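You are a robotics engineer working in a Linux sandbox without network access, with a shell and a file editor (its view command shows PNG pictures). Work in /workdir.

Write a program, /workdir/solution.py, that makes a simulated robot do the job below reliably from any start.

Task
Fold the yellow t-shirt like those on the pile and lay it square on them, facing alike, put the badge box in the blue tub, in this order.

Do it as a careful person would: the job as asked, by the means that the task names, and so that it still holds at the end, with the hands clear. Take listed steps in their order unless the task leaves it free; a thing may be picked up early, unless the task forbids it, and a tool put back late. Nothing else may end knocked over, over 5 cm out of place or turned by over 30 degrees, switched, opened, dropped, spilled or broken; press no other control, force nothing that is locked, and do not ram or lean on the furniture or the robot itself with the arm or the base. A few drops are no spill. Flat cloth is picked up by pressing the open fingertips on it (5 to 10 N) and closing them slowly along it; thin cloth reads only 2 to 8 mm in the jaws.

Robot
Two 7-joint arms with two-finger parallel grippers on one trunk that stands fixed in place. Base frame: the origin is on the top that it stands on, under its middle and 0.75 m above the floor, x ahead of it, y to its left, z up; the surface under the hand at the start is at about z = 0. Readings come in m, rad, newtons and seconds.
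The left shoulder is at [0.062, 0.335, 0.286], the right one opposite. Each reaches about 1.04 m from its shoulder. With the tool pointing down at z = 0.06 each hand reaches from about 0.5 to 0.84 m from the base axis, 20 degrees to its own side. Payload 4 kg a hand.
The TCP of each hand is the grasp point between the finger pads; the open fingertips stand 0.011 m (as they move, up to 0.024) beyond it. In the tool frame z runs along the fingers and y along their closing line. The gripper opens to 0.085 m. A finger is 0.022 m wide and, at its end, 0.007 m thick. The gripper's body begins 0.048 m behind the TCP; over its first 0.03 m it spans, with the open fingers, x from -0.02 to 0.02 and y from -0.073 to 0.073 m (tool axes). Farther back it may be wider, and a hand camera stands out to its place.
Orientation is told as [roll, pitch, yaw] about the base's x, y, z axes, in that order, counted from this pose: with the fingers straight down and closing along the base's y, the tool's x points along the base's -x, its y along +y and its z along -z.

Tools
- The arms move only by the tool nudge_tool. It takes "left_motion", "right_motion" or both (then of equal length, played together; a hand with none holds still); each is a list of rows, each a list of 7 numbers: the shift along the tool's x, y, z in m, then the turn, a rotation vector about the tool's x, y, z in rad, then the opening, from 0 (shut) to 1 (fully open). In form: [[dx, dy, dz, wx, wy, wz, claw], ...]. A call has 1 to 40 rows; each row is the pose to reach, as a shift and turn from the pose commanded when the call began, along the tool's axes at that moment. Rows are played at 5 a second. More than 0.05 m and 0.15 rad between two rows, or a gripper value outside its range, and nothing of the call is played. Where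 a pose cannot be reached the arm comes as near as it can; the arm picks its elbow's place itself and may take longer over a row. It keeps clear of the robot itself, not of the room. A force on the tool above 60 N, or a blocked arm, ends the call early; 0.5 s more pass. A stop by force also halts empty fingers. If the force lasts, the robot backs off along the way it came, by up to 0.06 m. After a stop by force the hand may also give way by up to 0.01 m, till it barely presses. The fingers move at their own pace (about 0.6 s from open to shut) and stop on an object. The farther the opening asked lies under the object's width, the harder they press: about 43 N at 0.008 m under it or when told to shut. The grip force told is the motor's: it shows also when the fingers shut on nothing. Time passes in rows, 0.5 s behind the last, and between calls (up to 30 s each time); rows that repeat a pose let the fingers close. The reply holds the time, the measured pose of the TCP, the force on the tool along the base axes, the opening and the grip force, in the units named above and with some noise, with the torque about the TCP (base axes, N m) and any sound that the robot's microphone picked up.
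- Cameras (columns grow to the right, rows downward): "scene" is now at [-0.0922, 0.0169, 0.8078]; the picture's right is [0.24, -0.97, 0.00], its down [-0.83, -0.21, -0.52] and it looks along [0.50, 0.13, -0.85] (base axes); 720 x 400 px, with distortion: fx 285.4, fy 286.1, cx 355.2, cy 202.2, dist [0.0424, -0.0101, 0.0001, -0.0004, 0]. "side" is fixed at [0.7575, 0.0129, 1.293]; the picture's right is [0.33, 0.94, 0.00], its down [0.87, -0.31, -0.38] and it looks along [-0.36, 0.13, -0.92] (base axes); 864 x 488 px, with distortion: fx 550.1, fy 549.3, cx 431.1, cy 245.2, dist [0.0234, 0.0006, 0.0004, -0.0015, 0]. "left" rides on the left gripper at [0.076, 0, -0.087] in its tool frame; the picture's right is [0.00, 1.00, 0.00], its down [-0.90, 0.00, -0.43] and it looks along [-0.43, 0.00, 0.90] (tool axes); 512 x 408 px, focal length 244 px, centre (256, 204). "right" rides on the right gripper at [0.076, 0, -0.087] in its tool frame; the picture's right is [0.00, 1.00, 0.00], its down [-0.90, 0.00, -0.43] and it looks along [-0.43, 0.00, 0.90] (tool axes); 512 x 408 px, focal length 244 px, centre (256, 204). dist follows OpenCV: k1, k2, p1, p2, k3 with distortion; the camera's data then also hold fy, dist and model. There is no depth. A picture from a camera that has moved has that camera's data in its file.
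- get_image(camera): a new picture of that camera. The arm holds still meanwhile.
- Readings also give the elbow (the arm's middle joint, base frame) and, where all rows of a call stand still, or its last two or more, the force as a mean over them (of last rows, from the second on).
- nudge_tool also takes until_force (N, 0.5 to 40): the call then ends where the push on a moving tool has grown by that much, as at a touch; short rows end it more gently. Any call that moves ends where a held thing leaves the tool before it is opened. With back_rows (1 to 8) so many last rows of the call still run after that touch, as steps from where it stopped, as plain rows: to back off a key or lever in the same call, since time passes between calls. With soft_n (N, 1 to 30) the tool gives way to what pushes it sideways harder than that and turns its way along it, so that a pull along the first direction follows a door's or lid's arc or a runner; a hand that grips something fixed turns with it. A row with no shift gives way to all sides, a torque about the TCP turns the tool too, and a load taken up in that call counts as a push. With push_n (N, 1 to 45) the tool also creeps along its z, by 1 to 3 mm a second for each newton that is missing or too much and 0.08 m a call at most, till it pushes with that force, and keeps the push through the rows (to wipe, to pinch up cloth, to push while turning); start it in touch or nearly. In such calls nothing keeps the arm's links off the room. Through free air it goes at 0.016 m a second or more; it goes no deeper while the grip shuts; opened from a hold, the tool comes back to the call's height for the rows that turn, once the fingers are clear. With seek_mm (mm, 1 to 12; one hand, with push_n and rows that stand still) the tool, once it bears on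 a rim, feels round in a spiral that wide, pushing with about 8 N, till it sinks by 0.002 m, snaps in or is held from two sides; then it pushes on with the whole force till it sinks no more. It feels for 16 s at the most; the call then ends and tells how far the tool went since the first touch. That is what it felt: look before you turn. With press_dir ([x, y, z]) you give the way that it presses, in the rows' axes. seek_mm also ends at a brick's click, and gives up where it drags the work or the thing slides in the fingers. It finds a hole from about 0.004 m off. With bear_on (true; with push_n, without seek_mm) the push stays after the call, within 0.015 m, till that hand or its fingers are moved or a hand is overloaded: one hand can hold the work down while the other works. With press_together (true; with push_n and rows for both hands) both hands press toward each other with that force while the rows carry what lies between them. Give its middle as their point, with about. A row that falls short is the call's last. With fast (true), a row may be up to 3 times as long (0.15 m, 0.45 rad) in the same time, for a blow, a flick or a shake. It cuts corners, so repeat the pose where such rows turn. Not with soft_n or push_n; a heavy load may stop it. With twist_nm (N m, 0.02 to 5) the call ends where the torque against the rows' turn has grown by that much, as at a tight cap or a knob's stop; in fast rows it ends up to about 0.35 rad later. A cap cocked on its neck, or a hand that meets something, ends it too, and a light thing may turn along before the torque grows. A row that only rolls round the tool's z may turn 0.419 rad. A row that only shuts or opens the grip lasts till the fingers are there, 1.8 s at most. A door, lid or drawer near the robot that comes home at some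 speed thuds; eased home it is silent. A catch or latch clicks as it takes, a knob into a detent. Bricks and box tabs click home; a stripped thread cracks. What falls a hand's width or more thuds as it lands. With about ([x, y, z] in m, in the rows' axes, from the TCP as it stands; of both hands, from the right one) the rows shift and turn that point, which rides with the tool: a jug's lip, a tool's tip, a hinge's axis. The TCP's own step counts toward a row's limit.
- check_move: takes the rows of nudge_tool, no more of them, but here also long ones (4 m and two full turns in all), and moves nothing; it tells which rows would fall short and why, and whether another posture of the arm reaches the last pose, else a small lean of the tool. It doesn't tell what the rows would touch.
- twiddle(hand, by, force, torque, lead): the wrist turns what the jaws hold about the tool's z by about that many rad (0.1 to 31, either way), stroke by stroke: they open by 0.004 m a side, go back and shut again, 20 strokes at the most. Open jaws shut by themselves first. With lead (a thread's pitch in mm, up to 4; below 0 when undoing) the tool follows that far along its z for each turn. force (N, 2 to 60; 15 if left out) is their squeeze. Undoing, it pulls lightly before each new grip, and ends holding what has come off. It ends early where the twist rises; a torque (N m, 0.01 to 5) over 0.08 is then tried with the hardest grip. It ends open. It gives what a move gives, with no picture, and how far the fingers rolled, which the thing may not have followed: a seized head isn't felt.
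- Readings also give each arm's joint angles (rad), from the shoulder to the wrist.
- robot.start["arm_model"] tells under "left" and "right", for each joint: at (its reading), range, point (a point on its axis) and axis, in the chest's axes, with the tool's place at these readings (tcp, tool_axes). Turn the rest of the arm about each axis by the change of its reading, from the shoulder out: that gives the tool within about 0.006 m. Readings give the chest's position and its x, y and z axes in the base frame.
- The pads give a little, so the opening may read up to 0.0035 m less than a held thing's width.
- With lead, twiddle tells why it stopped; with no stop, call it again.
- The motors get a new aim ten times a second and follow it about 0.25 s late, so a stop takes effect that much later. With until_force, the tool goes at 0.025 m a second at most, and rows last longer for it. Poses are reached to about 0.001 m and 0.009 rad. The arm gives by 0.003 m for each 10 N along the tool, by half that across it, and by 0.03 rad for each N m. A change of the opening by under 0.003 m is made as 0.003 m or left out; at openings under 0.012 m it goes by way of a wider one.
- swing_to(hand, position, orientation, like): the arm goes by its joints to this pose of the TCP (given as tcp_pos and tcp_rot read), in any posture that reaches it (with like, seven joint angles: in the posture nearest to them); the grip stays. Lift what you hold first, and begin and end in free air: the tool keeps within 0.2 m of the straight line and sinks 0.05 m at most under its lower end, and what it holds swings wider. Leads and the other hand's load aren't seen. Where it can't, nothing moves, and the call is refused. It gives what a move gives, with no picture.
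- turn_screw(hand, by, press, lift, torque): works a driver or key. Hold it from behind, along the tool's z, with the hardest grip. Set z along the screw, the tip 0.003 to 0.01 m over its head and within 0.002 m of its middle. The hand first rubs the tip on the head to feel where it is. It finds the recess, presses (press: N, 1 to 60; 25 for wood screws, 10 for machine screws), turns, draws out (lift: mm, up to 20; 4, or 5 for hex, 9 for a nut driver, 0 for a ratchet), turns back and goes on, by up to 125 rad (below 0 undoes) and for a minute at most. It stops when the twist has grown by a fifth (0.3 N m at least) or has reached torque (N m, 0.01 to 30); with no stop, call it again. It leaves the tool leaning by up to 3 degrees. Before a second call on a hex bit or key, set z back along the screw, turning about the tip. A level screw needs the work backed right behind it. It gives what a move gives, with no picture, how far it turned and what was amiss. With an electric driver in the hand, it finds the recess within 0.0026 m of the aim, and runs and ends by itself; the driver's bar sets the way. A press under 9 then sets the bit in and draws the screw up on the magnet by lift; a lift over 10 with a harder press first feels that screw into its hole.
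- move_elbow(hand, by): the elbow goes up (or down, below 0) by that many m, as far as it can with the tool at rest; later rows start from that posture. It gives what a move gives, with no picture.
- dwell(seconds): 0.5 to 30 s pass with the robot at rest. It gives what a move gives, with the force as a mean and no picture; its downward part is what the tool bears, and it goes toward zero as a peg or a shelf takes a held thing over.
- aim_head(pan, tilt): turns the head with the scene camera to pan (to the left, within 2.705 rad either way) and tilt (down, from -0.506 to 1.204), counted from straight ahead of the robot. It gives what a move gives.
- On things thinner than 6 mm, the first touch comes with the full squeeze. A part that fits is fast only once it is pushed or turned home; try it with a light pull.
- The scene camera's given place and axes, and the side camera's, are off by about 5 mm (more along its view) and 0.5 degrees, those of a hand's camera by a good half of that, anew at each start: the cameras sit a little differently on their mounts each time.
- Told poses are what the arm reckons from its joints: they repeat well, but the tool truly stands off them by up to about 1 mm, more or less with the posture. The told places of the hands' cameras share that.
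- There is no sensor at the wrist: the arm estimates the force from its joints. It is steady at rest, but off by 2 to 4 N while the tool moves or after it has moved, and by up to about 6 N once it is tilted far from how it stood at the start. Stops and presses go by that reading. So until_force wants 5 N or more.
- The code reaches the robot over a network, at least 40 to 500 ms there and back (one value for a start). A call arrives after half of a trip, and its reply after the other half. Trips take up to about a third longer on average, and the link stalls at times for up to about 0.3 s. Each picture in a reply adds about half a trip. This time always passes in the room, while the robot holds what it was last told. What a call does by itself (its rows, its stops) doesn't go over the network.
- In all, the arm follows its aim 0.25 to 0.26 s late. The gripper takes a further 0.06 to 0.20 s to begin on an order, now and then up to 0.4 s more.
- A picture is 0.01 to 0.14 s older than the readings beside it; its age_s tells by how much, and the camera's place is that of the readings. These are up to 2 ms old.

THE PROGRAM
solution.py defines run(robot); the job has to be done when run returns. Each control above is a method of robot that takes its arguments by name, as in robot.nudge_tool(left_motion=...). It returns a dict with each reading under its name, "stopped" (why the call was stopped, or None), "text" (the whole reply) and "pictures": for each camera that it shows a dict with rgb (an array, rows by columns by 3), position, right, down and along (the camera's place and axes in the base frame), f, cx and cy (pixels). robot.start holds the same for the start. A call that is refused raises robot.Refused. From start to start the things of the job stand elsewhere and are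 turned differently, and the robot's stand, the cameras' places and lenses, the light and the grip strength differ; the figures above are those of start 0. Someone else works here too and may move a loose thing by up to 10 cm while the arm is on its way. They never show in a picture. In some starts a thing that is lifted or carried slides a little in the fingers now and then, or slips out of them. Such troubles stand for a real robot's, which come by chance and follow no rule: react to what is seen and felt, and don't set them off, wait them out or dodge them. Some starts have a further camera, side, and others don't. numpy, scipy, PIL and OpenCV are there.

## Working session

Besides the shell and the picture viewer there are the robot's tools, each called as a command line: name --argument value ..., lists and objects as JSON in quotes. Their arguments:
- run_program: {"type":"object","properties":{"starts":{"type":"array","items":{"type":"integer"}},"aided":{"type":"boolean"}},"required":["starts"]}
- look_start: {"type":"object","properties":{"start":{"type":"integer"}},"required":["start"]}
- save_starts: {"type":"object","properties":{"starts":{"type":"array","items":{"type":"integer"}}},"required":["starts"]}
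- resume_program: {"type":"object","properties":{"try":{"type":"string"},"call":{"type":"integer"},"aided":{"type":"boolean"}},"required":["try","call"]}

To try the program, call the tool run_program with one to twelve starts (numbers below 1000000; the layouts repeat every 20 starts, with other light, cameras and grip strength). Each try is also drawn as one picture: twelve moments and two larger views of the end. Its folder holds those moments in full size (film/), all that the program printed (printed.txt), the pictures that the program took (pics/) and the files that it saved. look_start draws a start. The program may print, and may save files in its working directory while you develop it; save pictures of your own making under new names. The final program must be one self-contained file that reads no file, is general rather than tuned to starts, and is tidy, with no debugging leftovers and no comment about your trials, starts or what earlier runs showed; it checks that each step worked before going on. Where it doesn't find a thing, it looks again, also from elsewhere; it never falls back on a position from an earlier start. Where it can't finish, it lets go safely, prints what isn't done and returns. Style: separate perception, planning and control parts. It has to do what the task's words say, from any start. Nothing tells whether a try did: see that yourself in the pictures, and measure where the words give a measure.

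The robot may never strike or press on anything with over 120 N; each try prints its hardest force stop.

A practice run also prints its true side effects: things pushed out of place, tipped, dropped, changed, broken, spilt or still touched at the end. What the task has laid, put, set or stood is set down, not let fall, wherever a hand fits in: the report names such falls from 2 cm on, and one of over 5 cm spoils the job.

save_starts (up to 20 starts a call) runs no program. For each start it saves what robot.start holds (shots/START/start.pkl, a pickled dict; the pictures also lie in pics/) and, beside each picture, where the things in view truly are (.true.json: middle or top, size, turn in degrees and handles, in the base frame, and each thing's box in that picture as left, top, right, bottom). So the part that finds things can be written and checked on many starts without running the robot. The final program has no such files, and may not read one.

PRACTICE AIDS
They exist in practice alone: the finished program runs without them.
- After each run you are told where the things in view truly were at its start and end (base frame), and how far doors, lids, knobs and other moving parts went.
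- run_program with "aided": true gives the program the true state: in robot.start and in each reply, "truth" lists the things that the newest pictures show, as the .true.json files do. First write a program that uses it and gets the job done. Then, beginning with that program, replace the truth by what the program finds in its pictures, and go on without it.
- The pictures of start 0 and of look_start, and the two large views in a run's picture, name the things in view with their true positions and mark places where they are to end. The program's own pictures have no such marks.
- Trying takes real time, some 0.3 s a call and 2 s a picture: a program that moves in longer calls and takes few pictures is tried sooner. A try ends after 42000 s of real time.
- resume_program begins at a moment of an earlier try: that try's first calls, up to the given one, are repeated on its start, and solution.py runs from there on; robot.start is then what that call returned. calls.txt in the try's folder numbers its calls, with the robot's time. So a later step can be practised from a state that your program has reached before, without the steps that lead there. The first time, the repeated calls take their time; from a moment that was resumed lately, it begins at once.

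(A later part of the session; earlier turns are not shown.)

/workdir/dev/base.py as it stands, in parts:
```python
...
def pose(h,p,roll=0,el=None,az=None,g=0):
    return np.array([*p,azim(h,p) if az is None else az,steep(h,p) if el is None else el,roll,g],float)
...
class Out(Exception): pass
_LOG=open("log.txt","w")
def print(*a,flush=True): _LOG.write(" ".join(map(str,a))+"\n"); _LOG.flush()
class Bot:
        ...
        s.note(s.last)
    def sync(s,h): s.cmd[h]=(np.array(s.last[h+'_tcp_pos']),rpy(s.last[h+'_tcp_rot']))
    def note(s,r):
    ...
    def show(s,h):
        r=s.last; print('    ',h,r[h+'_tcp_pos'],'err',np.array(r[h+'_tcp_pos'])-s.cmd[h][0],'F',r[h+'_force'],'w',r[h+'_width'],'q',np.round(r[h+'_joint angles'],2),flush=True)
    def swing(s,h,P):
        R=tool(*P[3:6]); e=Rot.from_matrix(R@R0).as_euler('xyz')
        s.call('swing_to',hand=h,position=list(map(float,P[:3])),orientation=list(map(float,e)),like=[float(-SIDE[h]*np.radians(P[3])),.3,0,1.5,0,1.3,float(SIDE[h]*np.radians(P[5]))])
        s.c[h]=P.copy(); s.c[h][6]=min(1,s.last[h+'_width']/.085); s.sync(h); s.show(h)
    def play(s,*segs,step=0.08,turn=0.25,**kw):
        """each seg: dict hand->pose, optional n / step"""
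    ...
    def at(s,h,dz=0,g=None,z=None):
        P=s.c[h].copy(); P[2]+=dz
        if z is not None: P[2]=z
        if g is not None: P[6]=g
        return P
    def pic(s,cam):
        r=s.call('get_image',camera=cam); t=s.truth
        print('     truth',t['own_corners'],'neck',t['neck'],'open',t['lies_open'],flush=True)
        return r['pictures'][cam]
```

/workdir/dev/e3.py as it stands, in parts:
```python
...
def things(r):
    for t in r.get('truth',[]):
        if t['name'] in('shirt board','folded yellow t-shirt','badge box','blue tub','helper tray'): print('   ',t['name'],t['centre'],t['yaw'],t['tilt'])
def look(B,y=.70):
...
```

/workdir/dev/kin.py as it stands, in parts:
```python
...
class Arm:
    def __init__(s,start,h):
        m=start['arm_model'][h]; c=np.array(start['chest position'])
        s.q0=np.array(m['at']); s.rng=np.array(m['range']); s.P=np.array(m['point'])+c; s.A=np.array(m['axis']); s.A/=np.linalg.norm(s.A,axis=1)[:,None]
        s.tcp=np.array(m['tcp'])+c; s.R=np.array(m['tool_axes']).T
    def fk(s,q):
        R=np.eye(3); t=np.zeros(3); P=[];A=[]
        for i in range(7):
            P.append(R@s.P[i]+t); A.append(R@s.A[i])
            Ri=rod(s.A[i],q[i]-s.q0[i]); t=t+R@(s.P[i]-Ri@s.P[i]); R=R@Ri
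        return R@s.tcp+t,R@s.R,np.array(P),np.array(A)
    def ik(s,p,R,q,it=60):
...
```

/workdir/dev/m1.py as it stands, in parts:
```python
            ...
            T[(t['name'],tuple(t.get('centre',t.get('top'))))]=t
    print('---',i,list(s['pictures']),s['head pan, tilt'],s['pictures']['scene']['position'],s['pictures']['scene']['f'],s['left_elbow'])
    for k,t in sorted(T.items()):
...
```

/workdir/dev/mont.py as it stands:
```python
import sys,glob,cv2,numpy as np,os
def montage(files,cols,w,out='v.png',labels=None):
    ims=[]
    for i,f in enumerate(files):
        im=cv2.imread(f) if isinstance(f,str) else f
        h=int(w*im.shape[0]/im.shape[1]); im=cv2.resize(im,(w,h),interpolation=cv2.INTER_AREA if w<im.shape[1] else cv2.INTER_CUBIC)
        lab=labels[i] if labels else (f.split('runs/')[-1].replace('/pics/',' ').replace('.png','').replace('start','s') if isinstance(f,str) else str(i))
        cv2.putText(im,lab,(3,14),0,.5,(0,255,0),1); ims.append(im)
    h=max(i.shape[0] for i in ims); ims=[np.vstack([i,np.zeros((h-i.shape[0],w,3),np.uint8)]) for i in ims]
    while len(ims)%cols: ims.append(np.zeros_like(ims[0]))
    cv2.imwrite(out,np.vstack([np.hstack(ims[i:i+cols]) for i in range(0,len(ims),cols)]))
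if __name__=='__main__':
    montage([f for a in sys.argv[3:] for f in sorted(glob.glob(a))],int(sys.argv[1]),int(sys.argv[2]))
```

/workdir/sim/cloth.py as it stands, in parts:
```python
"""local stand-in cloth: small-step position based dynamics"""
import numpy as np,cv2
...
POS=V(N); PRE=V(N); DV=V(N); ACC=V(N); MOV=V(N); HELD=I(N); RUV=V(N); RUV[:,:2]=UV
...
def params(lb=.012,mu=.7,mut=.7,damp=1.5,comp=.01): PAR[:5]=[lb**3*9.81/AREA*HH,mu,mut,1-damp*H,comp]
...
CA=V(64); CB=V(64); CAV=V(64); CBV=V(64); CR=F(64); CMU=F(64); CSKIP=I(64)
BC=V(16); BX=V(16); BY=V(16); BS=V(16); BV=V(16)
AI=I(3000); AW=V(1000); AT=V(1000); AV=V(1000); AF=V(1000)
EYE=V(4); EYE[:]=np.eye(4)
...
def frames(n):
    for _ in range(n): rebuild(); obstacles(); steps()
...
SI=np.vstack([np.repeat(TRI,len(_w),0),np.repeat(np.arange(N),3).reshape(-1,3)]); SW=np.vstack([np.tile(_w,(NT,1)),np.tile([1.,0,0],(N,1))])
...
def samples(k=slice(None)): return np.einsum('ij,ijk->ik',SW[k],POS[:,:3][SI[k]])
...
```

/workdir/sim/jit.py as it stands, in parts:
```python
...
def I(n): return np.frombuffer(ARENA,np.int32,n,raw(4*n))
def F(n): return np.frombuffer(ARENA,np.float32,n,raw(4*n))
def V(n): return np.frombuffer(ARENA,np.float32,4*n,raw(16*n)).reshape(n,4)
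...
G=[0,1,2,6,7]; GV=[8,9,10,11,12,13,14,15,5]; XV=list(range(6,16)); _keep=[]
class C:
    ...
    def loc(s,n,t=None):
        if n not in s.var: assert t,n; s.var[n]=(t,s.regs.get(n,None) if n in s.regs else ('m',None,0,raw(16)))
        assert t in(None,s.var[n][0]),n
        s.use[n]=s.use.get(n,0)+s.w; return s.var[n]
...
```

```bash
cd /workdir/sim; cp ../dev/kin.py ../dev/mont.py .; cat > render.py <<'E'
import numpy as np,cv2
from jit import jit,I,F,V
import cloth as C
MV=20000; MT=30000
SV=V(MV); SA=V(MV); ST=I(MT*3); SM=F(MT); PX=V(900*700); ZB=F(900*700); RC=I(4); EYE=C.EYE
@jit
def raster():
    w=RC[0]; h=RC[1]
    for t in range(RC[2]):
        k=t*3; a=SV[ST[k]]; b=SV[ST[k+1]]; c=SV[ST[k+2]]
        if min(Z(a),min(Z(b),Z(c)))<=0.0: continue
        lo=min(a,min(b,c)); hi=max(a,max(b,c)); b=b-a; c=c-a; d=X(b)*Y(c)-Y(b)*X(c)
        if abs(d)<1e-6: continue
        p=SA[ST[k]]; q=SA[ST[k+1]]-p; r=SA[ST[k+2]]-p; m=SM[t]
        if m==1.0 and d<0.0: m=2.0
        d=1.0/d
        for y in range(max(0,int(Y(lo))),min(h,int(Y(hi))+1)):
            fy=float(y)-Y(a)
            for x in range(max(0,int(X(lo))),min(w,int(X(hi))+1)):
                fx=float(x)-X(a); u=(fx*Y(c)-fy*X(c))*d; v=(X(b)*fy-Y(b)*fx)*d
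                if min(min(u,v),1.0-u-v)>=-1e-4:
                    z=Z(a)+u*Z(b)+v*Z(c); j=y*w+x
                    if z>ZB[j]: ZB[j]=z; PX[j]=(p+q*u+r*v)/z+EYE[3]*m
YEL=np.array([150,108,22.])
def texture():
    T=np.tile(YEL,(700,1600,1)).astype(np.uint8); dark=tuple(map(float,YEL*.6))
    for o in(400,1200):
        pl=lambda P:cv2.polylines(T,[np.int32(np.array(P)*1000+[o,0])],False,dark,2)
        for s in(1,-1): pl([(s*.201,.055),(s*.205,.2),(s*.24,.281)]); pl([(s*.355,.165),(s*.263,.29)])
        pl([(-.23,.66),(.23,.66)])
    cv2.ellipse(T,(400,0),(92,95),0,0,180,dark,2); cv2.ellipse(T,(400,0),(72,75),0,0,180,dark,2)
    ink=(62,45,62); cv2.putText(T,'Hallo!',(332,185),2,1.5,ink,7)
    for k in range(4): cv2.putText(T,'B',(334+k*34,228),2,1.3,ink,5)
    for k,c in enumerate([(30,25,20),(150,25,15),(175,170,160)]): cv2.rectangle(T,(335+k*43,243),(378+k*43,254),c,-1)
    return T
TEX=texture()
COL=np.array([[0,0,0],[0,0,0],[0,0,0],[150,148,148],[16,15,15],[95,95,95],[150,115,80],[165,25,25],[15,55,125],[150,148,145],[168,160,166],[25,25,30],YEL*.85],np.float32)
_th=np.arange(10)*np.pi/5; _ring=np.array([(-1,.01),(-.7,.7),(0,1),(0,1),(.7,.7),(1,.01)])
_ct=np.array([t for i in range(5) for j in range(10) for t in((i*10+j,i*10+(j+1)%10,i*10+10+j),(i*10+10+j,i*10+(j+1)%10,i*10+10+(j+1)%10))])
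def capsule(a,b,r):
    d=b-a+1e-9; d/=np.linalg.norm(d); u=np.cross(d,[.3,.5,.81]); u/=np.linalg.norm(u); v=np.cross(d,u)
    n=(_ring[:,0,None,None]*d+_ring[:,1,None,None]*(np.cos(_th)[:,None]*u+np.sin(_th)[:,None]*v)).reshape(-1,3)
    return np.repeat([a,b],30,0)+r*n,n,_ct
def box(c,R,s):
    P=[];Nn=[];T=[]
    for k in range(3):
        for g in(1,-1):
            i,j=(k+1)%3,(k+2)%3; o=len(P)
            for a,b in((-1,-1),(1,-1),(1,1),(-1,1)): P.append(c+R[:,k]*g*s[k]+R[:,i]*a*s[i]+R[:,j]*b*s[j]); Nn.append(R[:,k]*g)
            T+=[(o,o+1,o+2),(o,o+2,o+3)]
    return np.array(P),np.array(Nn),np.array(T)
LIGHT=np.array([-.3,.25,.92])
def render(cam,size,parts,rng=None):
    """parts: (points, normals, triangles, material, uv or None)"""
    w,h=size; A=np.array([cam['right'],cam['down'],cam['along']]); o=np.array(cam['position']); f=cam['f']; fy=cam.get('fy',f)
    x=((np.arange(w)-cam['cx'])/f).astype(np.float32)[None]; y=((np.arange(h)-cam['cy'])/fy).astype(np.float32)[:,None]
    D=[x*float(A[0,k])+y*float(A[1,k])+float(A[2,k]) for k in range(3)]; iz=np.maximum(-D[2]/float(o[2]),1e-3); gx=o[0]+D[0]/iz; gy=o[1]+D[1]/iz
    on=(gx>-.05)&(gx<.745)&(gy>-.44)&(gy<.92); Z=ZB[:w*h].reshape(h,w); Z[:]=np.where(on,iz,1e-3); G=PX[:w*h].reshape(h,w,4); G[:]=[0,0,1,0]; G[...,3]=on*10
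    nv=nt=0
    for P,Nn,T,m,uv in parts:
        Q=(P-o)@A.T; z=np.where(Q[:,2]>.015,1/np.maximum(Q[:,2],.015),-1); n=len(P)
        SV[nv:nv+n,:3]=np.c_[f*Q[:,0]*z+cam['cx'],fy*Q[:,1]*z+cam['cy'],z]
        Nn=Nn*-np.sign(((P-o)*Nn).sum(1))[:,None]
        SA[nv:nv+n,:3]=np.c_[np.zeros((n,2)) if uv is None else uv,.72+.36*Nn@LIGHT]*z[:,None]
        ST[nt*3:(nt+len(T))*3]=(T+nv).ravel(); SM[nt:nt+len(T)]=m; nv+=n; nt+=len(T)
    RC[:3]=w,h,nt; raster()
    m=np.rint(G[...,3]).astype(int); im=COL[m]; im[m==0]=[112,98,84]
    u=np.where(m==2,1200-G[...,0]*1000,400+G[...,0]*1000); tx=cv2.remap(TEX,u.astype(np.float32),(G[...,1]*1000).astype(np.float32),cv2.INTER_LINEAR,borderMode=cv2.BORDER_REPLICATE)
    k=(m==1)|(m==2); im[k]=tx[k]; d=1/np.maximum(Z,.4); ao=1-.3*np.clip((d-cv2.GaussianBlur(d,(0,0),2.5))/.004,0,1)
    im*=(G[...,2]*ao)[...,None]; im=cv2.GaussianBlur(im,(0,0),.7)
    if rng is not None: im+=rng.standard_normal(im.shape,np.float32)*2.5
    return np.clip(im,0,255).astype(np.uint8)
def cloth_part(P=None):
    P=C.POS[:,:3].astype(float) if P is None else P; fn=np.cross(P[C.T1]-P[C.T0],P[C.T2]-P[C.T0]); n=np.zeros_like(P)
    for k in(C.T0,C.T1,C.T2): np.add.at(n,k,fn)
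    return P,n/(np.linalg.norm(n,axis=1)[:,None]+1e-12),C.TRI,1,C.UV
def lookat(o,t,f,size):
    a=np.array(t,float)-o; a/=np.linalg.norm(a); r=np.cross(a,[1e-4,0,1]); r/=np.linalg.norm(r)
    return dict(position=list(o),right=r,down=np.cross(a,r),along=a,f=f,cx=size[0]/2,cy=size[1]/2)
E
cat > world.py <<'E'
"""local stand-in for the robot and its room"""
import numpy as np,pickle,json,cv2,os,copy,time
from scipy.spatial.transform import Rotation as Rot
import cloth as C,render as RD
from kin import Arm
R0=np.diag([-1.,1,-1]); HS=('left','right'); DT=.02
def tipz(w): return float(np.interp(w,[.013,.029,.042,.059,.072,.085],[.024,.0236,.022,.019,.0157,.011]))
def Rz(a): c,s=np.cos(a),np.sin(a); return np.array([[c,-s,0],[s,c,0],[0,0,1]])
def segdist(a,b,c,d):
    u,v,m=b-a,d-c,a-c; uu,vv,x,y,z=u@u+1e-9,v@v+1e-9,u@v,u@m,v@m
    s=np.clip((x*z-y*vv)/(uu*vv-x*x+1e-12),0,1); t=np.clip((x*s+z)/vv,0,1); s=np.clip((x*t-y)/uu,0,1)
    return np.linalg.norm(m+u*s-v*t)
class Thing:
    def __init__(s,t,mat):
        s.c=np.array(t.get('centre',t.get('top')),float); sz=t['size']; s.s=np.array([sz[0],sz[1],sz[2] if len(sz)>2 else .035])/2; s.yaw=np.radians(t['yaw']); s.mat=mat
        if 'top' in t: s.c[2]=.0175
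        s.c0=s.c.copy(); s.yaw0=s.yaw
    def local(s,p): return (p-s.c)@Rz(s.yaw)
    def walls(s):
        R=Rz(s.yaw); a,b,c=s.s
        return [(s.c+R@np.array(o),R,np.array(z)) for o,z in(((a,0,0),(.002,b,c)),((-a,0,0),(.002,b,c)),((0,b,0),(a,.002,c)),((0,-b,0),(a,.002,c)),((0,0,.002-c),(a,b,.002)))]
class Hand:
    def __init__(s,start,h):
        s.arm=Arm(start,h); s.q=s.arm.q0.copy(); s.w=s.aim_w=.085; s.reset(); s.F=np.zeros(3); s.att=np.zeros(0,int); s.loc=np.zeros((0,3)); s.side=np.zeros(0); s.stop_w=0; s.thing=None; s.shut=False
    def reset(s):
        s.p,s.R,P,_=s.arm.fk(s.q); s.J=P[[1,3,5]]; s.cmd=(s.p.copy(),s.R.copy()); s.hist=[s.pack(s.p,s.R,s.J)]*20
    def pack(s,p,R,J): return np.vstack([p,R,J])
    def caps(s):
        t=tipz(s.w); y=s.w/2+.0035; L=[]
        for g in(1,-1): L+=[(x,g*y,t-.004,x,g*y,t-.04,.004) for x in(.007,-.007)]+[(0,g*(y+.012),t-.045,0,g*(.03+s.w*.35),-.075,.012)]
        L+=[(0,0,-.088,0,0,-.15,.038),(.065,-.035,-.112,.065,.035,-.112,.016),(0,0,-.16,0,0,-.31,.043)]; L=np.array(L)
        A=np.vstack([s.p+L[:,:3]@s.R.T,s.J[1],s.J[0],s.J[0]*[1,1,0]]); B=np.vstack([s.p+L[:,3:6]@s.R.T,s.J[2],s.J[1],s.J[0]])
        return A,B,np.r_[L[:,6],.045,.048,.048]
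class Robot:
    class Refused(Exception): pass
    def __init__(s,n,out=None,verbose=True,layers=9,**par):
        s.rng=np.random.default_rng(n); s.n=n; s.out=out; s.verbose=verbose; s.layers=layers; s.par=par; C.params(**par); s.calls=0; s.warned=set(); s.film=[]; s.warnings=[]
        s.base=pickle.load(open(f'/workdir/shots/{n%20}/start.pkl','rb')); tr={}
        for cam in('scene','left','right','side'):
            for t in json.load(open(f'/workdir/shots/{n%20}/pics/000_{cam}.true.json'))['things']:
                tr[t['name']+('2' if t['name'].startswith('folded') and t['centre'][2]<.025 else '')]=t
        s.th={k:Thing(tr[nm],m) for k,nm,m in(('basket','shirt basket',5),('board','shirt board',6),('pile','folded yellow t-shirt',12),('box','badge box',7),('tub','fair tub',8),('tray','helper tray',9))}
        p=s.th['pile']; p.c[2]=.0255; p.s[2]=.0195; p.c0=p.c.copy()
        s.h={h:Hand(s.base,h) for h in HS}; s.t=0; s.head=list(s.base['head pan, tilt']); s.quiet=0; s.awake=0; s.prev=None
        s.err={c:(s.rng.normal(0,k*.003,3),Rot.from_rotvec(s.rng.normal(0,k*.005,3)).as_matrix()) for c,k in(('scene',1),('left',.55),('right',.55))}
        s.heap(); s.start=s.reply(); s.start['arm_model']=s.base['arm_model']; s.start['pictures']={c:s.picture(c) for c in('scene','left','right')}
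    def heap(s):
        f=f'/workdir/sim/heaps/{s.n%40}.npy'; b=s.th['basket']
        if not os.path.exists(f):
            r=np.random.default_rng(s.n%40); k=r.integers(C.N); C.POS[:,:2]=(C.UV-C.UV[k])@Rz(r.random()*6.3)[:2,:2]; C.POS[:,2]=.8+r.random(C.N)*.003; C.DV[:]=0
            C.BC[0,:3]=[0,0,-.02]; C.BX[0,0]=1; C.BY[0,1]=1; C.BS[0,:3]=[2,2,.02]; C.CNT[:5]=0,0,0,1,1; C.AI[:3]=k; C.AW[0]=[1,0,0,1]; C.AT[0]=C.POS[k]; C.AV[0]=0; C.frames(400); C.AV[0,2]=-.25*C.H
            for i in range(900):
                if C.AT[0,2]<.1: C.CNT[4]=0
                C.frames(1); d=np.hypot(C.POS[:,0],C.POS[:,1]); C.POS[:,:2]*=np.where(d>.095,1-np.minimum(d-.095,.001)/np.maximum(d,.01),1)[:,None]
            os.makedirs('/workdir/sim/heaps',exist_ok=True); np.save(f,C.POS)
        C.POS[:]=np.load(f); C.POS[:,:2]+=b.c[:2]; C.POS[:,2]+=.003; C.DV[:]=0; C.HELD[:]=0; C.CNT[4]=0
    def warn(s,key,*a):
        if (s.calls,key) not in s.warned:
            s.warned.add((s.calls,key)); m=f'!! [{s.calls}] t={s.t:.1f} {key} '+' '.join(map(str,a)); s.warnings.append(m)
            if s.verbose: print(m)
    def support(s,p):
        z=0
        for k in('board','pile'):
            t=s.th[k]
            if (abs(t.local(p)[:2])<t.s[:2]-(.004 if k=='board' else 0)).all(): z=max(z,t.c[2]+t.s[2])
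        return z
    def grip(s,H,w0):
        t=tipz(H.w)
        if H.w>w0+1e-6 and H.w>H.stop_w+.003:
            H.att=H.att[:0]; H.loc=H.loc[:0]; H.side=H.side[:0]; H.stop_w=0; H.shut=False
            if H.thing:
                T=s.th[H.thing[0]]; floor=T.s[2]+(.004 if H.thing[0]=='box' else 0)
                if T.c[2]-floor>.012: s.warn('drop',H.thing[0],round(T.c[2]-floor,3))
                T.c[2]=floor; H.thing=None
        if H.w>=w0 or H.shut: return
        for k in('box','basket','tray'):
            T=s.th[k]; l=T.local(H.p); y=abs(H.R[:,1]@Rz(T.yaw)); ax=int(y[:2].argmax()); low=l[2]-t
            if k=='box': hit=(abs(l[:2])<T.s[:2]).all() and low<T.s[2]-.003 and H.w<2*T.s[ax]; wd=2*T.s[ax]-.003
            else: hit=abs(abs(l[ax])-T.s[ax])<.03 and abs(l[1-ax])<T.s[1-ax] and low<T.s[2]-.003 and H.w<.008 and H.R[2,2]<-.8; wd=.004
            if hit:
                T.c+=Rz(T.yaw)[:,ax]*(l[ax] if k=='box' else l[ax]-np.sign(l[ax])*T.s[ax]); H.thing=(k,(T.c-H.p)@H.R,Rz(T.yaw)[:,0]@H.R); H.stop_w=wd; H.shut=True; return
        if np.abs(C.POS[:,:3]-H.p).max(1).min()>.08: return
        L=(C.samples()-H.p)@H.R; new=[]
        if H.w<.011:
            k=np.where((abs(L[:,0])<.012)&(L[:,2]<t+.001)&(L[:,2]>t-.037)&(abs(L[:,1])<.009))[0]; H.shut=True
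            if len(k) or len(H.att): H.stop_w=float(np.clip(.002+len(k)*.00005,.002,.009))
            new=[(i,0) for i in k]; L[:,1]*=.4
        else:
            for g in(1,-1):
                tip=H.p+H.R@np.array([0,g*(H.w/2+.0035),t]); z=min((tip+H.R[:,0]*x)[2] for x in(.011,-.011))
                if z-s.support(tip)<.005 and not (H.side==g).any():
                    new+=[(i,g) for i in np.where((abs(L[:,0])<.012)&(L[:,2]>t-.008)&(L[:,2]<t+.012)&(abs(L[:,1]*g-H.w/2-.0035)<.005))[0]]
            if new and s.layers<9:
                new.sort(key=lambda e:L[e[0],2]); seeds=[]; keep=[]
                for i,g in new:
                    mine=[j for j,f in seeds if f==g]
                    if any(np.linalg.norm(C.SUV[i]-C.SUV[j])<.03 for j in mine): keep.append((i,g))
                    elif len(mine)<s.layers: seeds.append((i,g)); keep.append((i,g))
                new=keep
        for i,g in new:
            if len(H.att)<60 and (not len(H.att) or np.linalg.norm(C.SUV[H.att]-C.SUV[i],axis=1).min()>.013):
                H.att=np.r_[H.att,i]; H.side=np.r_[H.side,g]; H.loc=np.vstack([H.loc,L[i]-[0,g*H.w/2,t]])
    def tick(s):
        s.t+=DT; caps=[]
        for h,H in s.h.items():
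            M=np.mean(H.hist[-20:-5],0); U,_,Vt=np.linalg.svd(M[1:4]); H.R=U@Vt; H.p=M[0].copy(); H.J=M[4:]; w0=H.w
            H.w=float(np.clip(max(H.aim_w,H.stop_w),H.w-.0025,H.w+.0025)); H.F=np.zeros(3)
            if H.p[2]<.11:
                tips=[H.p+H.R@np.array([x,g*(H.w/2+.0035),tipz(H.w)]) for x in(.011,-.011) for g in(1,-1)]
                B=s.th['board']
                for p in tips:
                    l=B.local(p); d=B.s[:2]-abs(l[:2])
                    if p[2]<.005 and 0<d.min()<.004: ax=int(d.argmin()); sh=-Rz(B.yaw)[:,ax]*np.sign(l[ax])*d.min(); B.c+=sh; s.th['pile'].c+=sh
                d=max(s.support(p)-p[2] for p in tips)
                if H.thing: T=s.th[H.thing[0]]; d=max(d,T.s[2]+(.004 if H.thing[0]=='box' else 0)-(H.p+H.R@H.thing[1])[2])
                if d>0: H.p[2]+=d; H.F[2]=d*3300
                if d>.01: s.warn('press',h,round(d*3300))
            s.grip(H,w0); caps.append(H.caps())
            if H.thing: T=s.th[H.thing[0]]; T.c=H.p+H.R@H.thing[1]; x=H.R@H.thing[2]; T.yaw=np.arctan2(x[1],x[0])
        caps.append((np.array([[0,0,0.]]),np.array([[-.14,0,.8]]),np.array([.025])))
        bk=s.th['basket']; Q=bk.c+np.array([[1,1,0],[1,-1,0],[-1,-1,0],[-1,1,0]])*bk.s@Rz(bk.yaw).T
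        for z in(-.018,.002,.022): caps.append((Q+[0,0,z],np.roll(Q,1,0)+[0,0,z],np.full(4,.008)))
        A,B,R=(np.concatenate(x) for x in zip(*caps)); s.cap=(A,B,R)
        if s.prev is None: s.prev=(A,B)
        held=sum(len(H.att) for H in s.h.values()); moving=max(abs(A-s.prev[0]).max(),abs(B-s.prev[1]).max())>1e-5
        if moving and round(s.t/DT)%10==0: s.check(A,B,R)
        near=any(np.abs(C.POS[:,:3]-H.p).max(1).min()<.075 for H in s.h.values()) or (moving and s.th['board'].c[1]!=getattr(s,'by',0) and C.POS[:,1].max()>s.th['board'].c[1]-.2); s.by=s.th['board'].c[1]
        if held or near: s.quiet=0
        if s.quiet<25:
            n=len(R); K=5*C.SUB; C.CA[:n,:3]=s.prev[0]; C.CB[:n,:3]=s.prev[1]; C.CAV[:n,:3]=(A-s.prev[0])/K; C.CBV[:n,:3]=(B-s.prev[1])/K; C.CR[:n]=R+.001; C.CMU[:n]=.5; C.CNT[2]=n; C.CSKIP[:]=0
            for j,H in enumerate(s.h.values()):
                if len(H.att): C.CSKIP[[12*j+i for i in(0,1,3,4)]]=1
            bx=[((.3475,.24,-.02),0,(.3975,.68,.02)),((.3475,1.43,-.02),0,(.6,.5,.02))]+[(T.c,T.yaw,T.s) for k,T in s.th.items() if k not in('basket','tray')]
            for k,(c,a,z) in enumerate(bx): C.BV[k,:3]=(c-C.BC[k,:3])/K if k in(2,3) and abs(c-C.BC[k,:3]).max()<.01 else 0; C.BC[k,:3]=c; C.BX[k,:2]=np.cos(a),np.sin(a); C.BY[k,:2]=-np.sin(a),np.cos(a); C.BS[k,:3]=z
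            C.CNT[3]=len(bx); C.HELD[:]=0; n=0
            for H in s.h.values():
                m=len(H.att)
                if m:
                    tg=H.p+(H.loc+np.c_[0*H.side,H.side*H.w/2,0*H.side+tipz(H.w)])@H.R.T; old=getattr(H,'tg',np.zeros((0,3))); cur=C.samples(H.att); cur[:len(old)]=old[:m]; H.tg=tg
                    W=C.SW[H.att]; C.AI[n*3:(n+m)*3]=C.SI[H.att].ravel(); C.AW[n:n+m]=np.c_[W,1/(W*W).sum(1)]; C.AT[n:n+m,:3]=cur; C.AV[n:n+m,:3]=(tg-cur)/K; C.HELD[C.SI[H.att][W>0]]=1; H.sl=slice(n,n+m); n+=m
                    if not H.shut:
                        k=np.abs(C.POS[:,:3]-H.p+[0,0,.02]).max(1)<H.w/2; C.DV[k&(C.HELD==0),2]+=2e-5
                else: H.tg=np.zeros((0,3))
            C.CNT[4]=n; C.AF[:n]=0; x0=C.POS.copy(); C.frames(5); s.awake+=DT
            for H in s.h.values():
                if len(H.att): H.F=H.F-C.AF[H.sl,:3].sum(0)/K*C.MASS/C.HH
            s.quiet=s.quiet+1 if np.percentile(np.abs(C.POS-x0).max(1),98)/DT<.03 else 0
            for k in('box','tub'):
                T=s.th[k]
                if round(s.t/DT)%10==0 and (abs(T.local(C.POS[:,:3]))<T.s+.003).all(1).any(): s.warn('cloth touches',k)
        s.prev=(A,B)
    def check(s,A,B,R):
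        for i in(0,3,2,5,6,7,8,9,10):
            for j in(12,15,14,17,18,19,20,21,22,23,24):
                d=segdist(A[i],B[i],A[j],B[j])-R[i]-R[j]
                if d<.02: s.warn('self',i,j,round(d,3))
        for o in(0,12):
            for i in(0,3,6,7,8,9):
                for j in(11+12-o,24,11+o):
                    if segdist(A[o+i],B[o+i],A[j],B[j])-R[o+i]-R[j]<.02: s.warn('self',o+i,j)
            for i in(2,5,6,7,8,9):
                for p in(A[o+i],B[o+i],(A[o+i]+B[o+i])/2):
                    if p[2]-R[o+i]<s.support(p)+.003: s.warn('link low',o+i,p.round(3))
            H=s.h[HS[o//12]]
            for i in range(9):
                for k in('box','tub','basket'):
                    T=s.th[k]
                    for p in(A[o+i],B[o+i]):
                        l=abs(T.local(p))-T.s-R[o+i]
                        if (l<0).all() and not(H.thing and H.thing[0]==k) and (k=='box' or l[:2].max()>-2*R[o+i]): s.warn('hand touches',k,o+i)
    def idle(s,T):
        for _ in range(int(round(T/DT))):
            for H in s.h.values(): H.hist=H.hist[-19:]+[H.hist[-1]]
            s.tick()
    def reply(s,stopped=None):
        r={'stopped':stopped,'text':stopped or '','t':round(s.t,1),'pictures':{},'chest position':s.base['chest position'],'chest axes':s.base['chest axes'],'head pan, tilt':list(s.head)}
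        for h,H in s.h.items():
            r.update({h+'_tcp_pos':H.p.round(4).tolist(),h+'_tcp_rot':Rot.from_matrix(H.R@R0).as_euler('xyz').round(3).tolist(),h+'_force':(H.F+s.rng.normal(0,.6,3)).round(1).tolist(),h+'_width':round(H.w,4),h+'_joint angles':H.q.round(3).tolist(),h+'_elbow':H.J[1].tolist(),h+'_grip_force':40. if H.aim_w<=H.stop_w else 0.})
        return r
    def nudge_tool(s,left_motion=None,right_motion=None,fast=False,until_force=None,push_n=None):
        s.calls+=1; rows={h:np.array(m,float) for h,m in zip(HS,(left_motion,right_motion)) if m is not None}; n=len(next(iter(rows.values())))
        for h,M in rows.items():
            Q=np.vstack([np.zeros(7),M]); r=Rot.from_rotvec(Q[:,3:6]); d=(r[:-1].inv()*r[1:]).as_rotvec(); k=3 if fast else 1
            if len(M)!=n or n>40 or np.linalg.norm(np.diff(Q[:,:3],axis=0),axis=1).max()>.05*k or np.linalg.norm(d,axis=1).max()>.15*k or M[:,6].min()<0 or M[:,6].max()>1: raise s.Refused(f'bad rows {h}')
        s.idle(.14); base={h:s.h[h].cmd for h in rows}; stopped=None; short=False; F0={h:s.h[h].F.copy() for h in rows}; creep={h:0 for h in rows}
        for i in range(n):
            goal={}; T=10
            for h,M in rows.items():
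                H=s.h[h]; p,R=base[h]; P=p+R@M[i,:3]+R[:,2]*creep[h]; Q=R@Rot.from_rotvec(M[i,3:6]).as_matrix(); q,e,a=H.arm.ik(P,Q,H.q,30); x,Y,J,_=H.arm.fk(q)
                if e>.003 or a>.02: s.warn('SHORT',h,i,P.round(3),round(e,3),q.round(2)); short=True; P,Q=x,Y
                T=max(T,int(abs(q-H.q).max()/(2.6 if fast else 1.3)/DT))
                if until_force: T=max(T,int(np.linalg.norm(P-H.cmd[0])/.025/DT))
                if np.linalg.norm(P-H.cmd[0])<1e-3 and M[i,6]*.085<H.aim_w-.003: T=max(T,int((H.w-M[i,6]*.085)/.0025)+25)
                if push_n: creep[h]+=float(np.clip((push_n-H.F[2])*.0003,-.002,.0032))
                H.q=q; goal[h]=(H.hist[-1],H.pack(P,Q,J[[1,3,5]])); H.cmd=(P,Q); H.aim_w=M[i,6]*.085
            for k in range(T):
                for h,H in s.h.items(): H.hist=H.hist[-19:]+[goal[h][0]+(goal[h][1]-goal[h][0])*(k+1)/T if h in goal else H.hist[-1]]
                s.tick()
                if until_force and any(np.linalg.norm(s.h[h].F-F0[h])>until_force for h in rows):
                    stopped='force'
                    for h in rows: H=s.h[h]; H.hist=[H.pack(H.p-[0,0,H.F[2]/3300],H.R,H.J)]*20; H.cmd=(H.hist[0][0].copy(),H.R.copy())
                    break
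            if s.out and s.dense and i%s.dense==s.dense-1: s.snap(f'{s.calls}.{i}')
            if stopped or short: break
        s.idle(.5); r=s.reply(stopped); s.idle(.14); s.snap(str(s.calls)); return r
    dense=0
    def swing_to(s,hand,position,orientation,like=None):
        s.calls+=1; H=s.h[hand]; R=Rot.from_euler('xyz',orientation).as_matrix()@R0; q,e,a=H.arm.ik(np.array(position),R,np.array(like if like is not None else H.q,float),300)
        if e>.003 or a>.02: raise s.Refused('no posture')
        q0=H.q.copy()
        for k in range(1,61): H.q=q0+(q-q0)*k/60; H.reset(); s.tick()
        s.t+=6; return s.reply()
    def dwell(s,seconds): s.calls+=1; s.idle(seconds+.6); return s.reply()
    def aim_head(s,pan,tilt): s.calls+=1; s.head=[pan,tilt]; s.idle(1.4); return s.reply()
    def get_image(s,camera):
        s.calls+=1; s.idle(.06); p=s.picture(camera); s.idle(.14)
        if s.out: cv2.imwrite(f'{s.out}/{s.calls:03d}_{camera}.png',p['rgb'][...,::-1]); json.dump({k:np.array(v).tolist() for k,v in p.items() if k!='rgb'},open(f'{s.out}/{s.calls:03d}_{camera}.json','w'))
        return {'stopped':None,'text':'','pictures':{camera:p}}
    def parts(s,arms=True):
        L=[RD.cloth_part()]
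        for k,T in s.th.items():
            for b in(T.walls() if k in('basket','tub') else[(T.c,Rz(T.yaw),T.s)]): L.append((*RD.box(*b),T.mat,None))
        T=s.th['pile']; q=np.array([[-1,-1],[1,-1],[1,1],[-1,1]])*T.s[:2]
        L.append((T.c+np.c_[q*[1,-1],np.full(4,T.s[2]+2e-4)]@Rz(T.yaw).T,np.tile([0,0,1.],(4,1)),np.array([[0,1,2],[0,2,3]]),1,q+[0,.186])); L.append((*RD.box(np.array([.07,.6,.002]),np.eye(3),(.1,.2,.002)),11,None))
        for H in s.h.values():
            A,B,R=H.caps()
            for i in range(12 if arms else 8):
                if i!=7: L.append((*RD.capsule(A[i],B[i],R[i]),4 if i<7 else 3,None))
        return L
    def picture(s,cam):
        b=s.base['pictures'][cam]
        if cam=='scene':
            a,t=s.head; al=Rz(a)@[np.cos(t),0,-np.sin(t)]; rt=Rz(a)@[0,-1,0]; dn=np.cross(al,rt); o=np.array([-.16,0,.875])+.0935*al-.025*dn
        else:
            H=s.h[cam]; o=H.p+H.R@[.076,0,-.087]; rt=H.R[:,1]; al=H.R@[-.4305,0,.9026]; dn=np.cross(al,rt)
        p=dict(position=o,right=rt,down=dn,along=al,f=b['f'],cx=b['cx'],cy=b['cy'],age_s=.05); d,E=s.err[cam]
        p['rgb']=RD.render({**p,'position':o+d,'right':E@rt,'down':E@dn,'along':E@al},b['rgb'].shape[1::-1],s.parts(),s.rng); return p
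    def view(s,top=False,size=(480,360)):
        cam=RD.lookat(np.array([.39,.26,2.5]),(.4,.26,0),size[0]*1.8,size) if top else RD.lookat(np.array([1.75,-.35,1.05]),(.4,.25,.3),size[0]*1.05,size)
        return RD.render(cam,size,s.parts(not top))[...,::-1].copy()
    def snap(s,label):
        if s.out: im=np.vstack([s.view(),s.view(True)[30:330]]); cv2.putText(im,f'{s.n}: {label} t={s.t:.0f}',(4,16),0,.6,(0,255,0),2); cv2.imwrite(f'{s.out}/f{s.calls:03d}_{int(s.t*10):05d}.jpg',im)
    def save(s,f):
        d={k:v for k,v in s.__dict__.items() if k not in('out','verbose')}; pickle.dump((d,C.POS.copy(),C.DV.copy()),open(f,'wb'))
    def load(s,f):
        d,C.POS[:],C.DV[:]=pickle.load(open(f,'rb')); s.__dict__.update(d); s.start={**s.start,**s.reply()}
    def held_uv(s,h): H=s.h[h]; return C.SUV[H.att].round(2)
    def point(s,u,v): return C.samples([int(np.argmin(np.hypot(*(C.SUV-[u,v]).T)))])[0]
E
cat > t0.py <<'E'
import os,sys,time,shutil; sys.path.insert(0,'../dev')
from world import *
src=open('../dev/base.py').read().replace('_LOG=open("log.txt","w")','_LOG=open("/tmp/log.txt","w")').replace("t=s.truth\n        print('     truth',t['own_corners'],'neck',t['neck'],'open',t['lies_open'],flush=True)","pass")
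exec(src); import builtins; print=builtins.print
shutil.rmtree('o',ignore_errors=True); os.makedirs('o'); t=time.time(); r=Robot(11,out='o'); print(time.time()-t)
B=Bot(r,1e18); c=r.th['basket'].c
B.swing('right',pose('right',(c[0],c[1],.3),0,90)); B.swing('left',pose('left',(.45,.3,.35),0,90)); B.play({'left':pose('left',(.40,.62,.45),0,90,g=1)}); B.pic('right')
z,g=.06,.8
B.play({'right':pose('right',(c[0],c[1],z),0,90,g=g)},{'right':pose('right',(c[0],c[1],z),0,90,g=0)},step=.07); print(r.held_uv('right'))
B.play({'right':B.at('right',z=.45)},{'right':pose('right',(.47,.16,.78))},{'right':pose('right',(.47,.16,.78))}); B.pic('scene')
L=.78-C.POS[:,2].min(); T=np.array([.45,.38]); run=.25
B.play({'right':pose('right',(*T,L+.02))},{'right':pose('right',(T[0],T[1]-run-.05,L-run)),'left':pose('left',(T[0]-.03,T[1]+.05,.28),0,90,g=.7),'step':.06}); B.pic('left')
print(time.time()-t,r.t,r.awake)
E
export OMP_NUM_THREADS=1 OPENBLAS_NUM_THREADS=1; timeout 200 python3 t0.py 2>&1 | grep -v "^   " | tail -40; python3 mont.py 4 430 'o/*.jpg' 'o/*.png'
```

```text
Traceback (most recent call last):
  File "/workdir/sim/t0.py", line 5, in <module>
  File "/workdir/sim/world.py", line 42, in __init__
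KeyError: 'shirt board'Traceback (most recent call last):
  File "/workdir/sim/mont.py", line 13, in <module>
    montage([f for a in sys.argv[3:] for f in sorted(glob.glob(a))],int(sys.argv[1]),int(sys.argv[2]))
    ~~~~~~~^^^^^^^^^^^^^^^^^^^^^^^^^^^^^^^^^^^^^^^^^^^^^^^^^^^^^^^^^^^^^^^^^^^^^^^^^^^^^^^^^^^^^^^^^^^
  File "/workdir/sim/mont.py", line 9, in montage
    h=max(i.shape[0] for i in ims); ims=[np.vstack([i,np.zeros((h-i.shape[0],w,3),np.uint8)]) for i in ims]
ValueError: max() iterable argument is empty
```

View /workdir/sim/v.png

```text
The path /workdir/sim/v.png does not exist. Please provide a valid path.
```

```bash
cd /workdir/sim; python3 - <<'E'
s=open('world.py').read()
s=s.replace("        s.th={k:Thing(","        pl=tr.get('folded yellow t-shirt') or tr['folded yellow t-shirt2']; tr['folded yellow t-shirt']=pl\n        tr.setdefault('shirt board',dict(centre=[*pl['centre'][:2],.003],size=[.32,.39,.006],yaw=91)); tr.setdefault('helper tray',dict(centre=[*tr['badge box']['centre'][:2],.005],size=[.105,.085,.009],yaw=tr['badge box']['yaw']))\n        s.th={k:Thing(")
open('world.py','w').write(s)
E
export OMP_NUM_THREADS=1 OPENBLAS_NUM_THREADS=1; timeout 200 python3 t0.py 2>&1 | grep -v "^   " | tail -40; python3 mont.py 4 430 'o/*.jpg' 'o/*.png'
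```

```text
Traceback (most recent call last):
  File "/workdir/sim/t0.py", line 5, in <module>
  File "/workdir/sim/world.py", line 42, in __init__
KeyError: 'folded yellow t-shirt2'Traceback (most recent call last):
  File "/workdir/sim/mont.py", line 13, in <module>
    montage([f for a in sys.argv[3:] for f in sorted(glob.glob(a))],int(sys.argv[1]),int(sys.argv[2]))
    ~~~~~~~^^^^^^^^^^^^^^^^^^^^^^^^^^^^^^^^^^^^^^^^^^^^^^^^^^^^^^^^^^^^^^^^^^^^^^^^^^^^^^^^^^^^^^^^^^^
  File "/workdir/sim/mont.py", line 9, in montage
    h=max(i.shape[0] for i in ims); ims=[np.vstack([i,np.zeros((h-i.shape[0],w,3),np.uint8)]) for i in ims]
ValueError: max() iterable argument is empty
```

View /workdir/sim/v.png

```text
The path /workdir/sim/v.png does not exist. Please provide a valid path.
```

```bash
cd /workdir/sim; python3 - <<'E'
s=open('world.py').read()
s=s.replace("or tr['folded yellow t-shirt2'];","or tr.get('folded yellow t-shirt2') or dict(centre=[.376,.732,.035],size=[.286,.372,.02],yaw=92);")
open('world.py','w').write(s)
import json
for n in range(20):
    tr={}
    for cam in('scene','left','right','side'):
        for t in json.load(open(f'/workdir/shots/{n}/pics/000_{cam}.true.json'))['things']: tr[t['name']+('2' if t['name'].startswith('folded') and t['centre'][2]<.025 else '')]=t
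    print(n,*[(k[:8],tr[k].get('centre',tr[k].get('top'))[:2],tr[k]['yaw']) if k in tr else None for k in('shirt basket','folded yellow t-shirt','shirt board','helper tray','badge box','fair tub')])
E
export OMP_NUM_THREADS=1 OPENBLAS_NUM_THREADS=1; timeout 200 python3 t0.py 2>&1 | grep -v "^   " | tail -40; python3 mont.py 4 430 'o/*.jpg' 'o/*.png'
```

```text
0 ('shirt ba', [0.404, -0.125], 90.0) ('folded y', [0.376, 0.734], 93.0) ('shirt bo', [0.378, 0.732], 91.0) ('helper t', [0.669, 0.55], 77.0) ('badge bo', [0.669, 0.55], 81.0) ('fair tub', [0.657, 0.706], 88.0)
1 ('shirt ba', [0.41, -0.093], 94.0) ('folded y', [0.376, 0.732], 91.0) ('shirt bo', [0.377, 0.73], 90.0) ('helper t', [0.652, 0.503], 76.0) ('badge bo', [0.652, 0.503], 80.0) ('fair tub', [0.647, 0.7], 90.0)
2 ('shirt ba', [0.41, -0.111], 96.0) ('folded y', [0.376, 0.732], 91.0) ('shirt bo', [0.377, 0.73], 90.0) ('helper t', [0.677, 0.514], -178.0) ('badge bo', [0.677, 0.514], -174.0) ('fair tub', [0.647, 0.695], 93.0)
3 ('shirt ba', [0.404, -0.096], 94.0) ('folded y', [0.376, 0.732], 91.0) None ('helper t', [0.626, 0.463], 161.0) ('badge bo', [0.626, 0.463], 165.0) ('fair tub', [0.667, 0.68], 92.0)
4 ('shirt ba', [0.415, -0.105], 88.0) ('folded y', [0.377, 0.726], 92.0) ('shirt bo', [0.378, 0.724], 91.0) ('helper t', [0.661, 0.517], 63.0) ('badge bo', [0.661, 0.517], 67.0) ('fair tub', [0.647, 0.7], 90.0)
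5 ('shirt ba', [0.392, -0.14], 90.0) ('folded y', [0.376, 0.732], 91.0) ('shirt bo', [0.377, 0.73], 90.0) ('helper t', [0.651, 0.481], -117.0) ('badge bo', [0.651, 0.481], -113.0) ('fair tub', [0.659, 0.703], 97.0)
6 ('shirt ba', [0.405, -0.105], 94.0) ('folded y', [0.376, 0.732], 91.0) ('shirt bo', [0.377, 0.73], 90.0) ('helper t', [0.592, 0.452], -51.0) ('badge bo', [0.592, 0.452], -47.0) ('fair tub', [0.647, 0.7], 90.0)
7 ('shirt ba', [0.41, -0.121], 87.0) None None ('helper t', [0.653, 0.451], 46.0) ('badge bo', [0.653, 0.451], 50.0) ('fair tub', [0.66, 0.702], 94.0)
8 ('shirt ba', [0.397, -0.123], 93.0) ('folded y', [0.376, 0.732], 91.0) ('shirt bo', [0.377, 0.73], 90.0) ('helper t', [0.653, 0.507], -121.0) ('badge bo', [0.653, 0.507], -117.0) ('fair tub', [0.662, 0.683], 94.0)
9 ('shirt ba', [0.41, -0.111], 93.0) ('folded y', [0.376, 0.732], 91.0) ('shirt bo', [0.377, 0.73], 90.0) ('helper t', [0.657, 0.537], -86.0) ('badge bo', [0.657, 0.537], -82.0) ('fair tub', [0.649, 0.695], 94.0)
10 ('shirt ba', [0.401, -0.091], 94.0) ('folded y', [0.376, 0.732], 91.0) ('shirt bo', [0.377, 0.73], 90.0) ('helper t', [0.631, 0.458], 121.0) ('badge bo', [0.631, 0.458], 125.0) ('fair tub', [0.665, 0.683], 90.0)
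11 ('shirt ba', [0.407, -0.128], 86.0) None None None ('badge bo', [0.659, 0.511], -158.0) ('fair tub', [0.671, 0.699], 90.0)
12 ('shirt ba', [0.409, -0.102], 87.0) ('folded y', [0.376, 0.732], 91.0) ('shirt bo', [0.377, 0.73], 90.0) ('helper t', [0.669, 0.47], -61.0) ('badge bo', [0.669, 0.47], -57.0) ('fair tub', [0.647, 0.7], 90.0)
13 ('shirt ba', [0.416, -0.105], 84.0) ('folded y', [0.376, 0.732], 91.0) ('shirt bo', [0.377, 0.73], 90.0) None ('badge bo', [0.646, 0.547], 75.0) ('fair tub', [0.645, 0.703], 91.0)
14 ('shirt ba', [0.392, -0.14], 90.0) None None None ('badge bo', [0.653, 0.483], -83.0) ('fair tub', [0.655, 0.689], 85.0)
15 ('shirt ba', [0.395, -0.111], 89.0) ('folded y', [0.376, 0.732], 91.0) ('shirt bo', [0.377, 0.73], 90.0) ('helper t', [0.657, 0.534], -6.0) ('badge bo', [0.657, 0.534], -2.0) ('fair tub', [0.656, 0.684], 83.0)
16 ('shirt ba', [0.398, -0.087], 89.0) ('folded y', [0.376, 0.732], 91.0) ('shirt bo', [0.377, 0.73], 90.0) ('helper t', [0.657, 0.514], -88.0) ('badge bo', [0.657, 0.514], -84.0) ('fair tub', [0.662, 0.7], 87.0)
17 ('shirt ba', [0.408, -0.138], 90.0) None None ('helper t', [0.643, 0.468], -153.0) ('badge bo', [0.643, 0.468], -149.0) ('fair tub', [0.656, 0.7], 94.0)
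18 ('shirt ba', [0.403, -0.114], 93.0) ('folded y', [0.376, 0.739], 93.0) ('shirt bo', [0.378, 0.737], 91.0) ('helper t', [0.686, 0.524], -175.0) ('badge bo', [0.686, 0.524], -171.0) ('fair tub', [0.667, 0.683], 90.0)
19 ('shirt ba', [0.412, -0.119], 87.0) ('folded y', [0.376, 0.732], 91.0) ('shirt bo', [0.377, 0.73], 90.0) ('helper t', [0.602, 0.466], 101.0) ('badge bo', [0.602, 0.466], 105.0) ('fair tub', [0.658, 0.69], 85.0)
0.9404058456420898
[1] swing_to  t=7.2 dt=7.2 real=0 clock=19:54:56 stop=None
[2] swing_to  t=14.4 dt=7.2 real=0 clock=19:54:56 stop=None
[3] nudge_tool  t=16.0 dt=1.6 real=0 clock=19:54:56 stop=None
[4] get_image right t=None dt=0.0 real=0 clock=19:54:56 stop=None
[5] nudge_tool  t=18.9 dt=2.9 real=1 clock=19:54:57 stop=None
[[-0.23  0.23]
 [-0.23  0.25]
 [-0.22  0.22]
 [-0.21  0.24]
 [-0.21  0.26]
 [-0.2   0.25]
 [-0.2   0.26]
 [-0.14  0.31]
 [-0.13  0.31]
 [ 0.06  0.26]
 [ 0.07  0.24]
 [ 0.08  0.21]
 [ 0.08  0.27]
 [ 0.08  0.26]
 [ 0.09  0.24]
 [ 0.09  0.21]
 [ 0.09  0.26]
 [ 0.1   0.25]
 [ 0.11  0.22]
 [ 0.11  0.23]
 [ 0.11  0.26]
 [ 0.12  0.24]
 [ 0.12  0.22]
 [ 0.13  0.23]]
[6] nudge_tool  t=22.0 dt=3.1 real=1 clock=19:54:58 stop=None
[7] get_image scene t=None dt=0.0 real=0 clock=19:54:58 stop=None
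[8] nudge_tool  t=25.6 dt=3.6 real=1 clock=19:54:59 stop=None
[9] get_image left t=None dt=0.0 real=0 clock=19:54:59 stop=None
4.560604095458984 25.95999999999973 10.579999999999863
```

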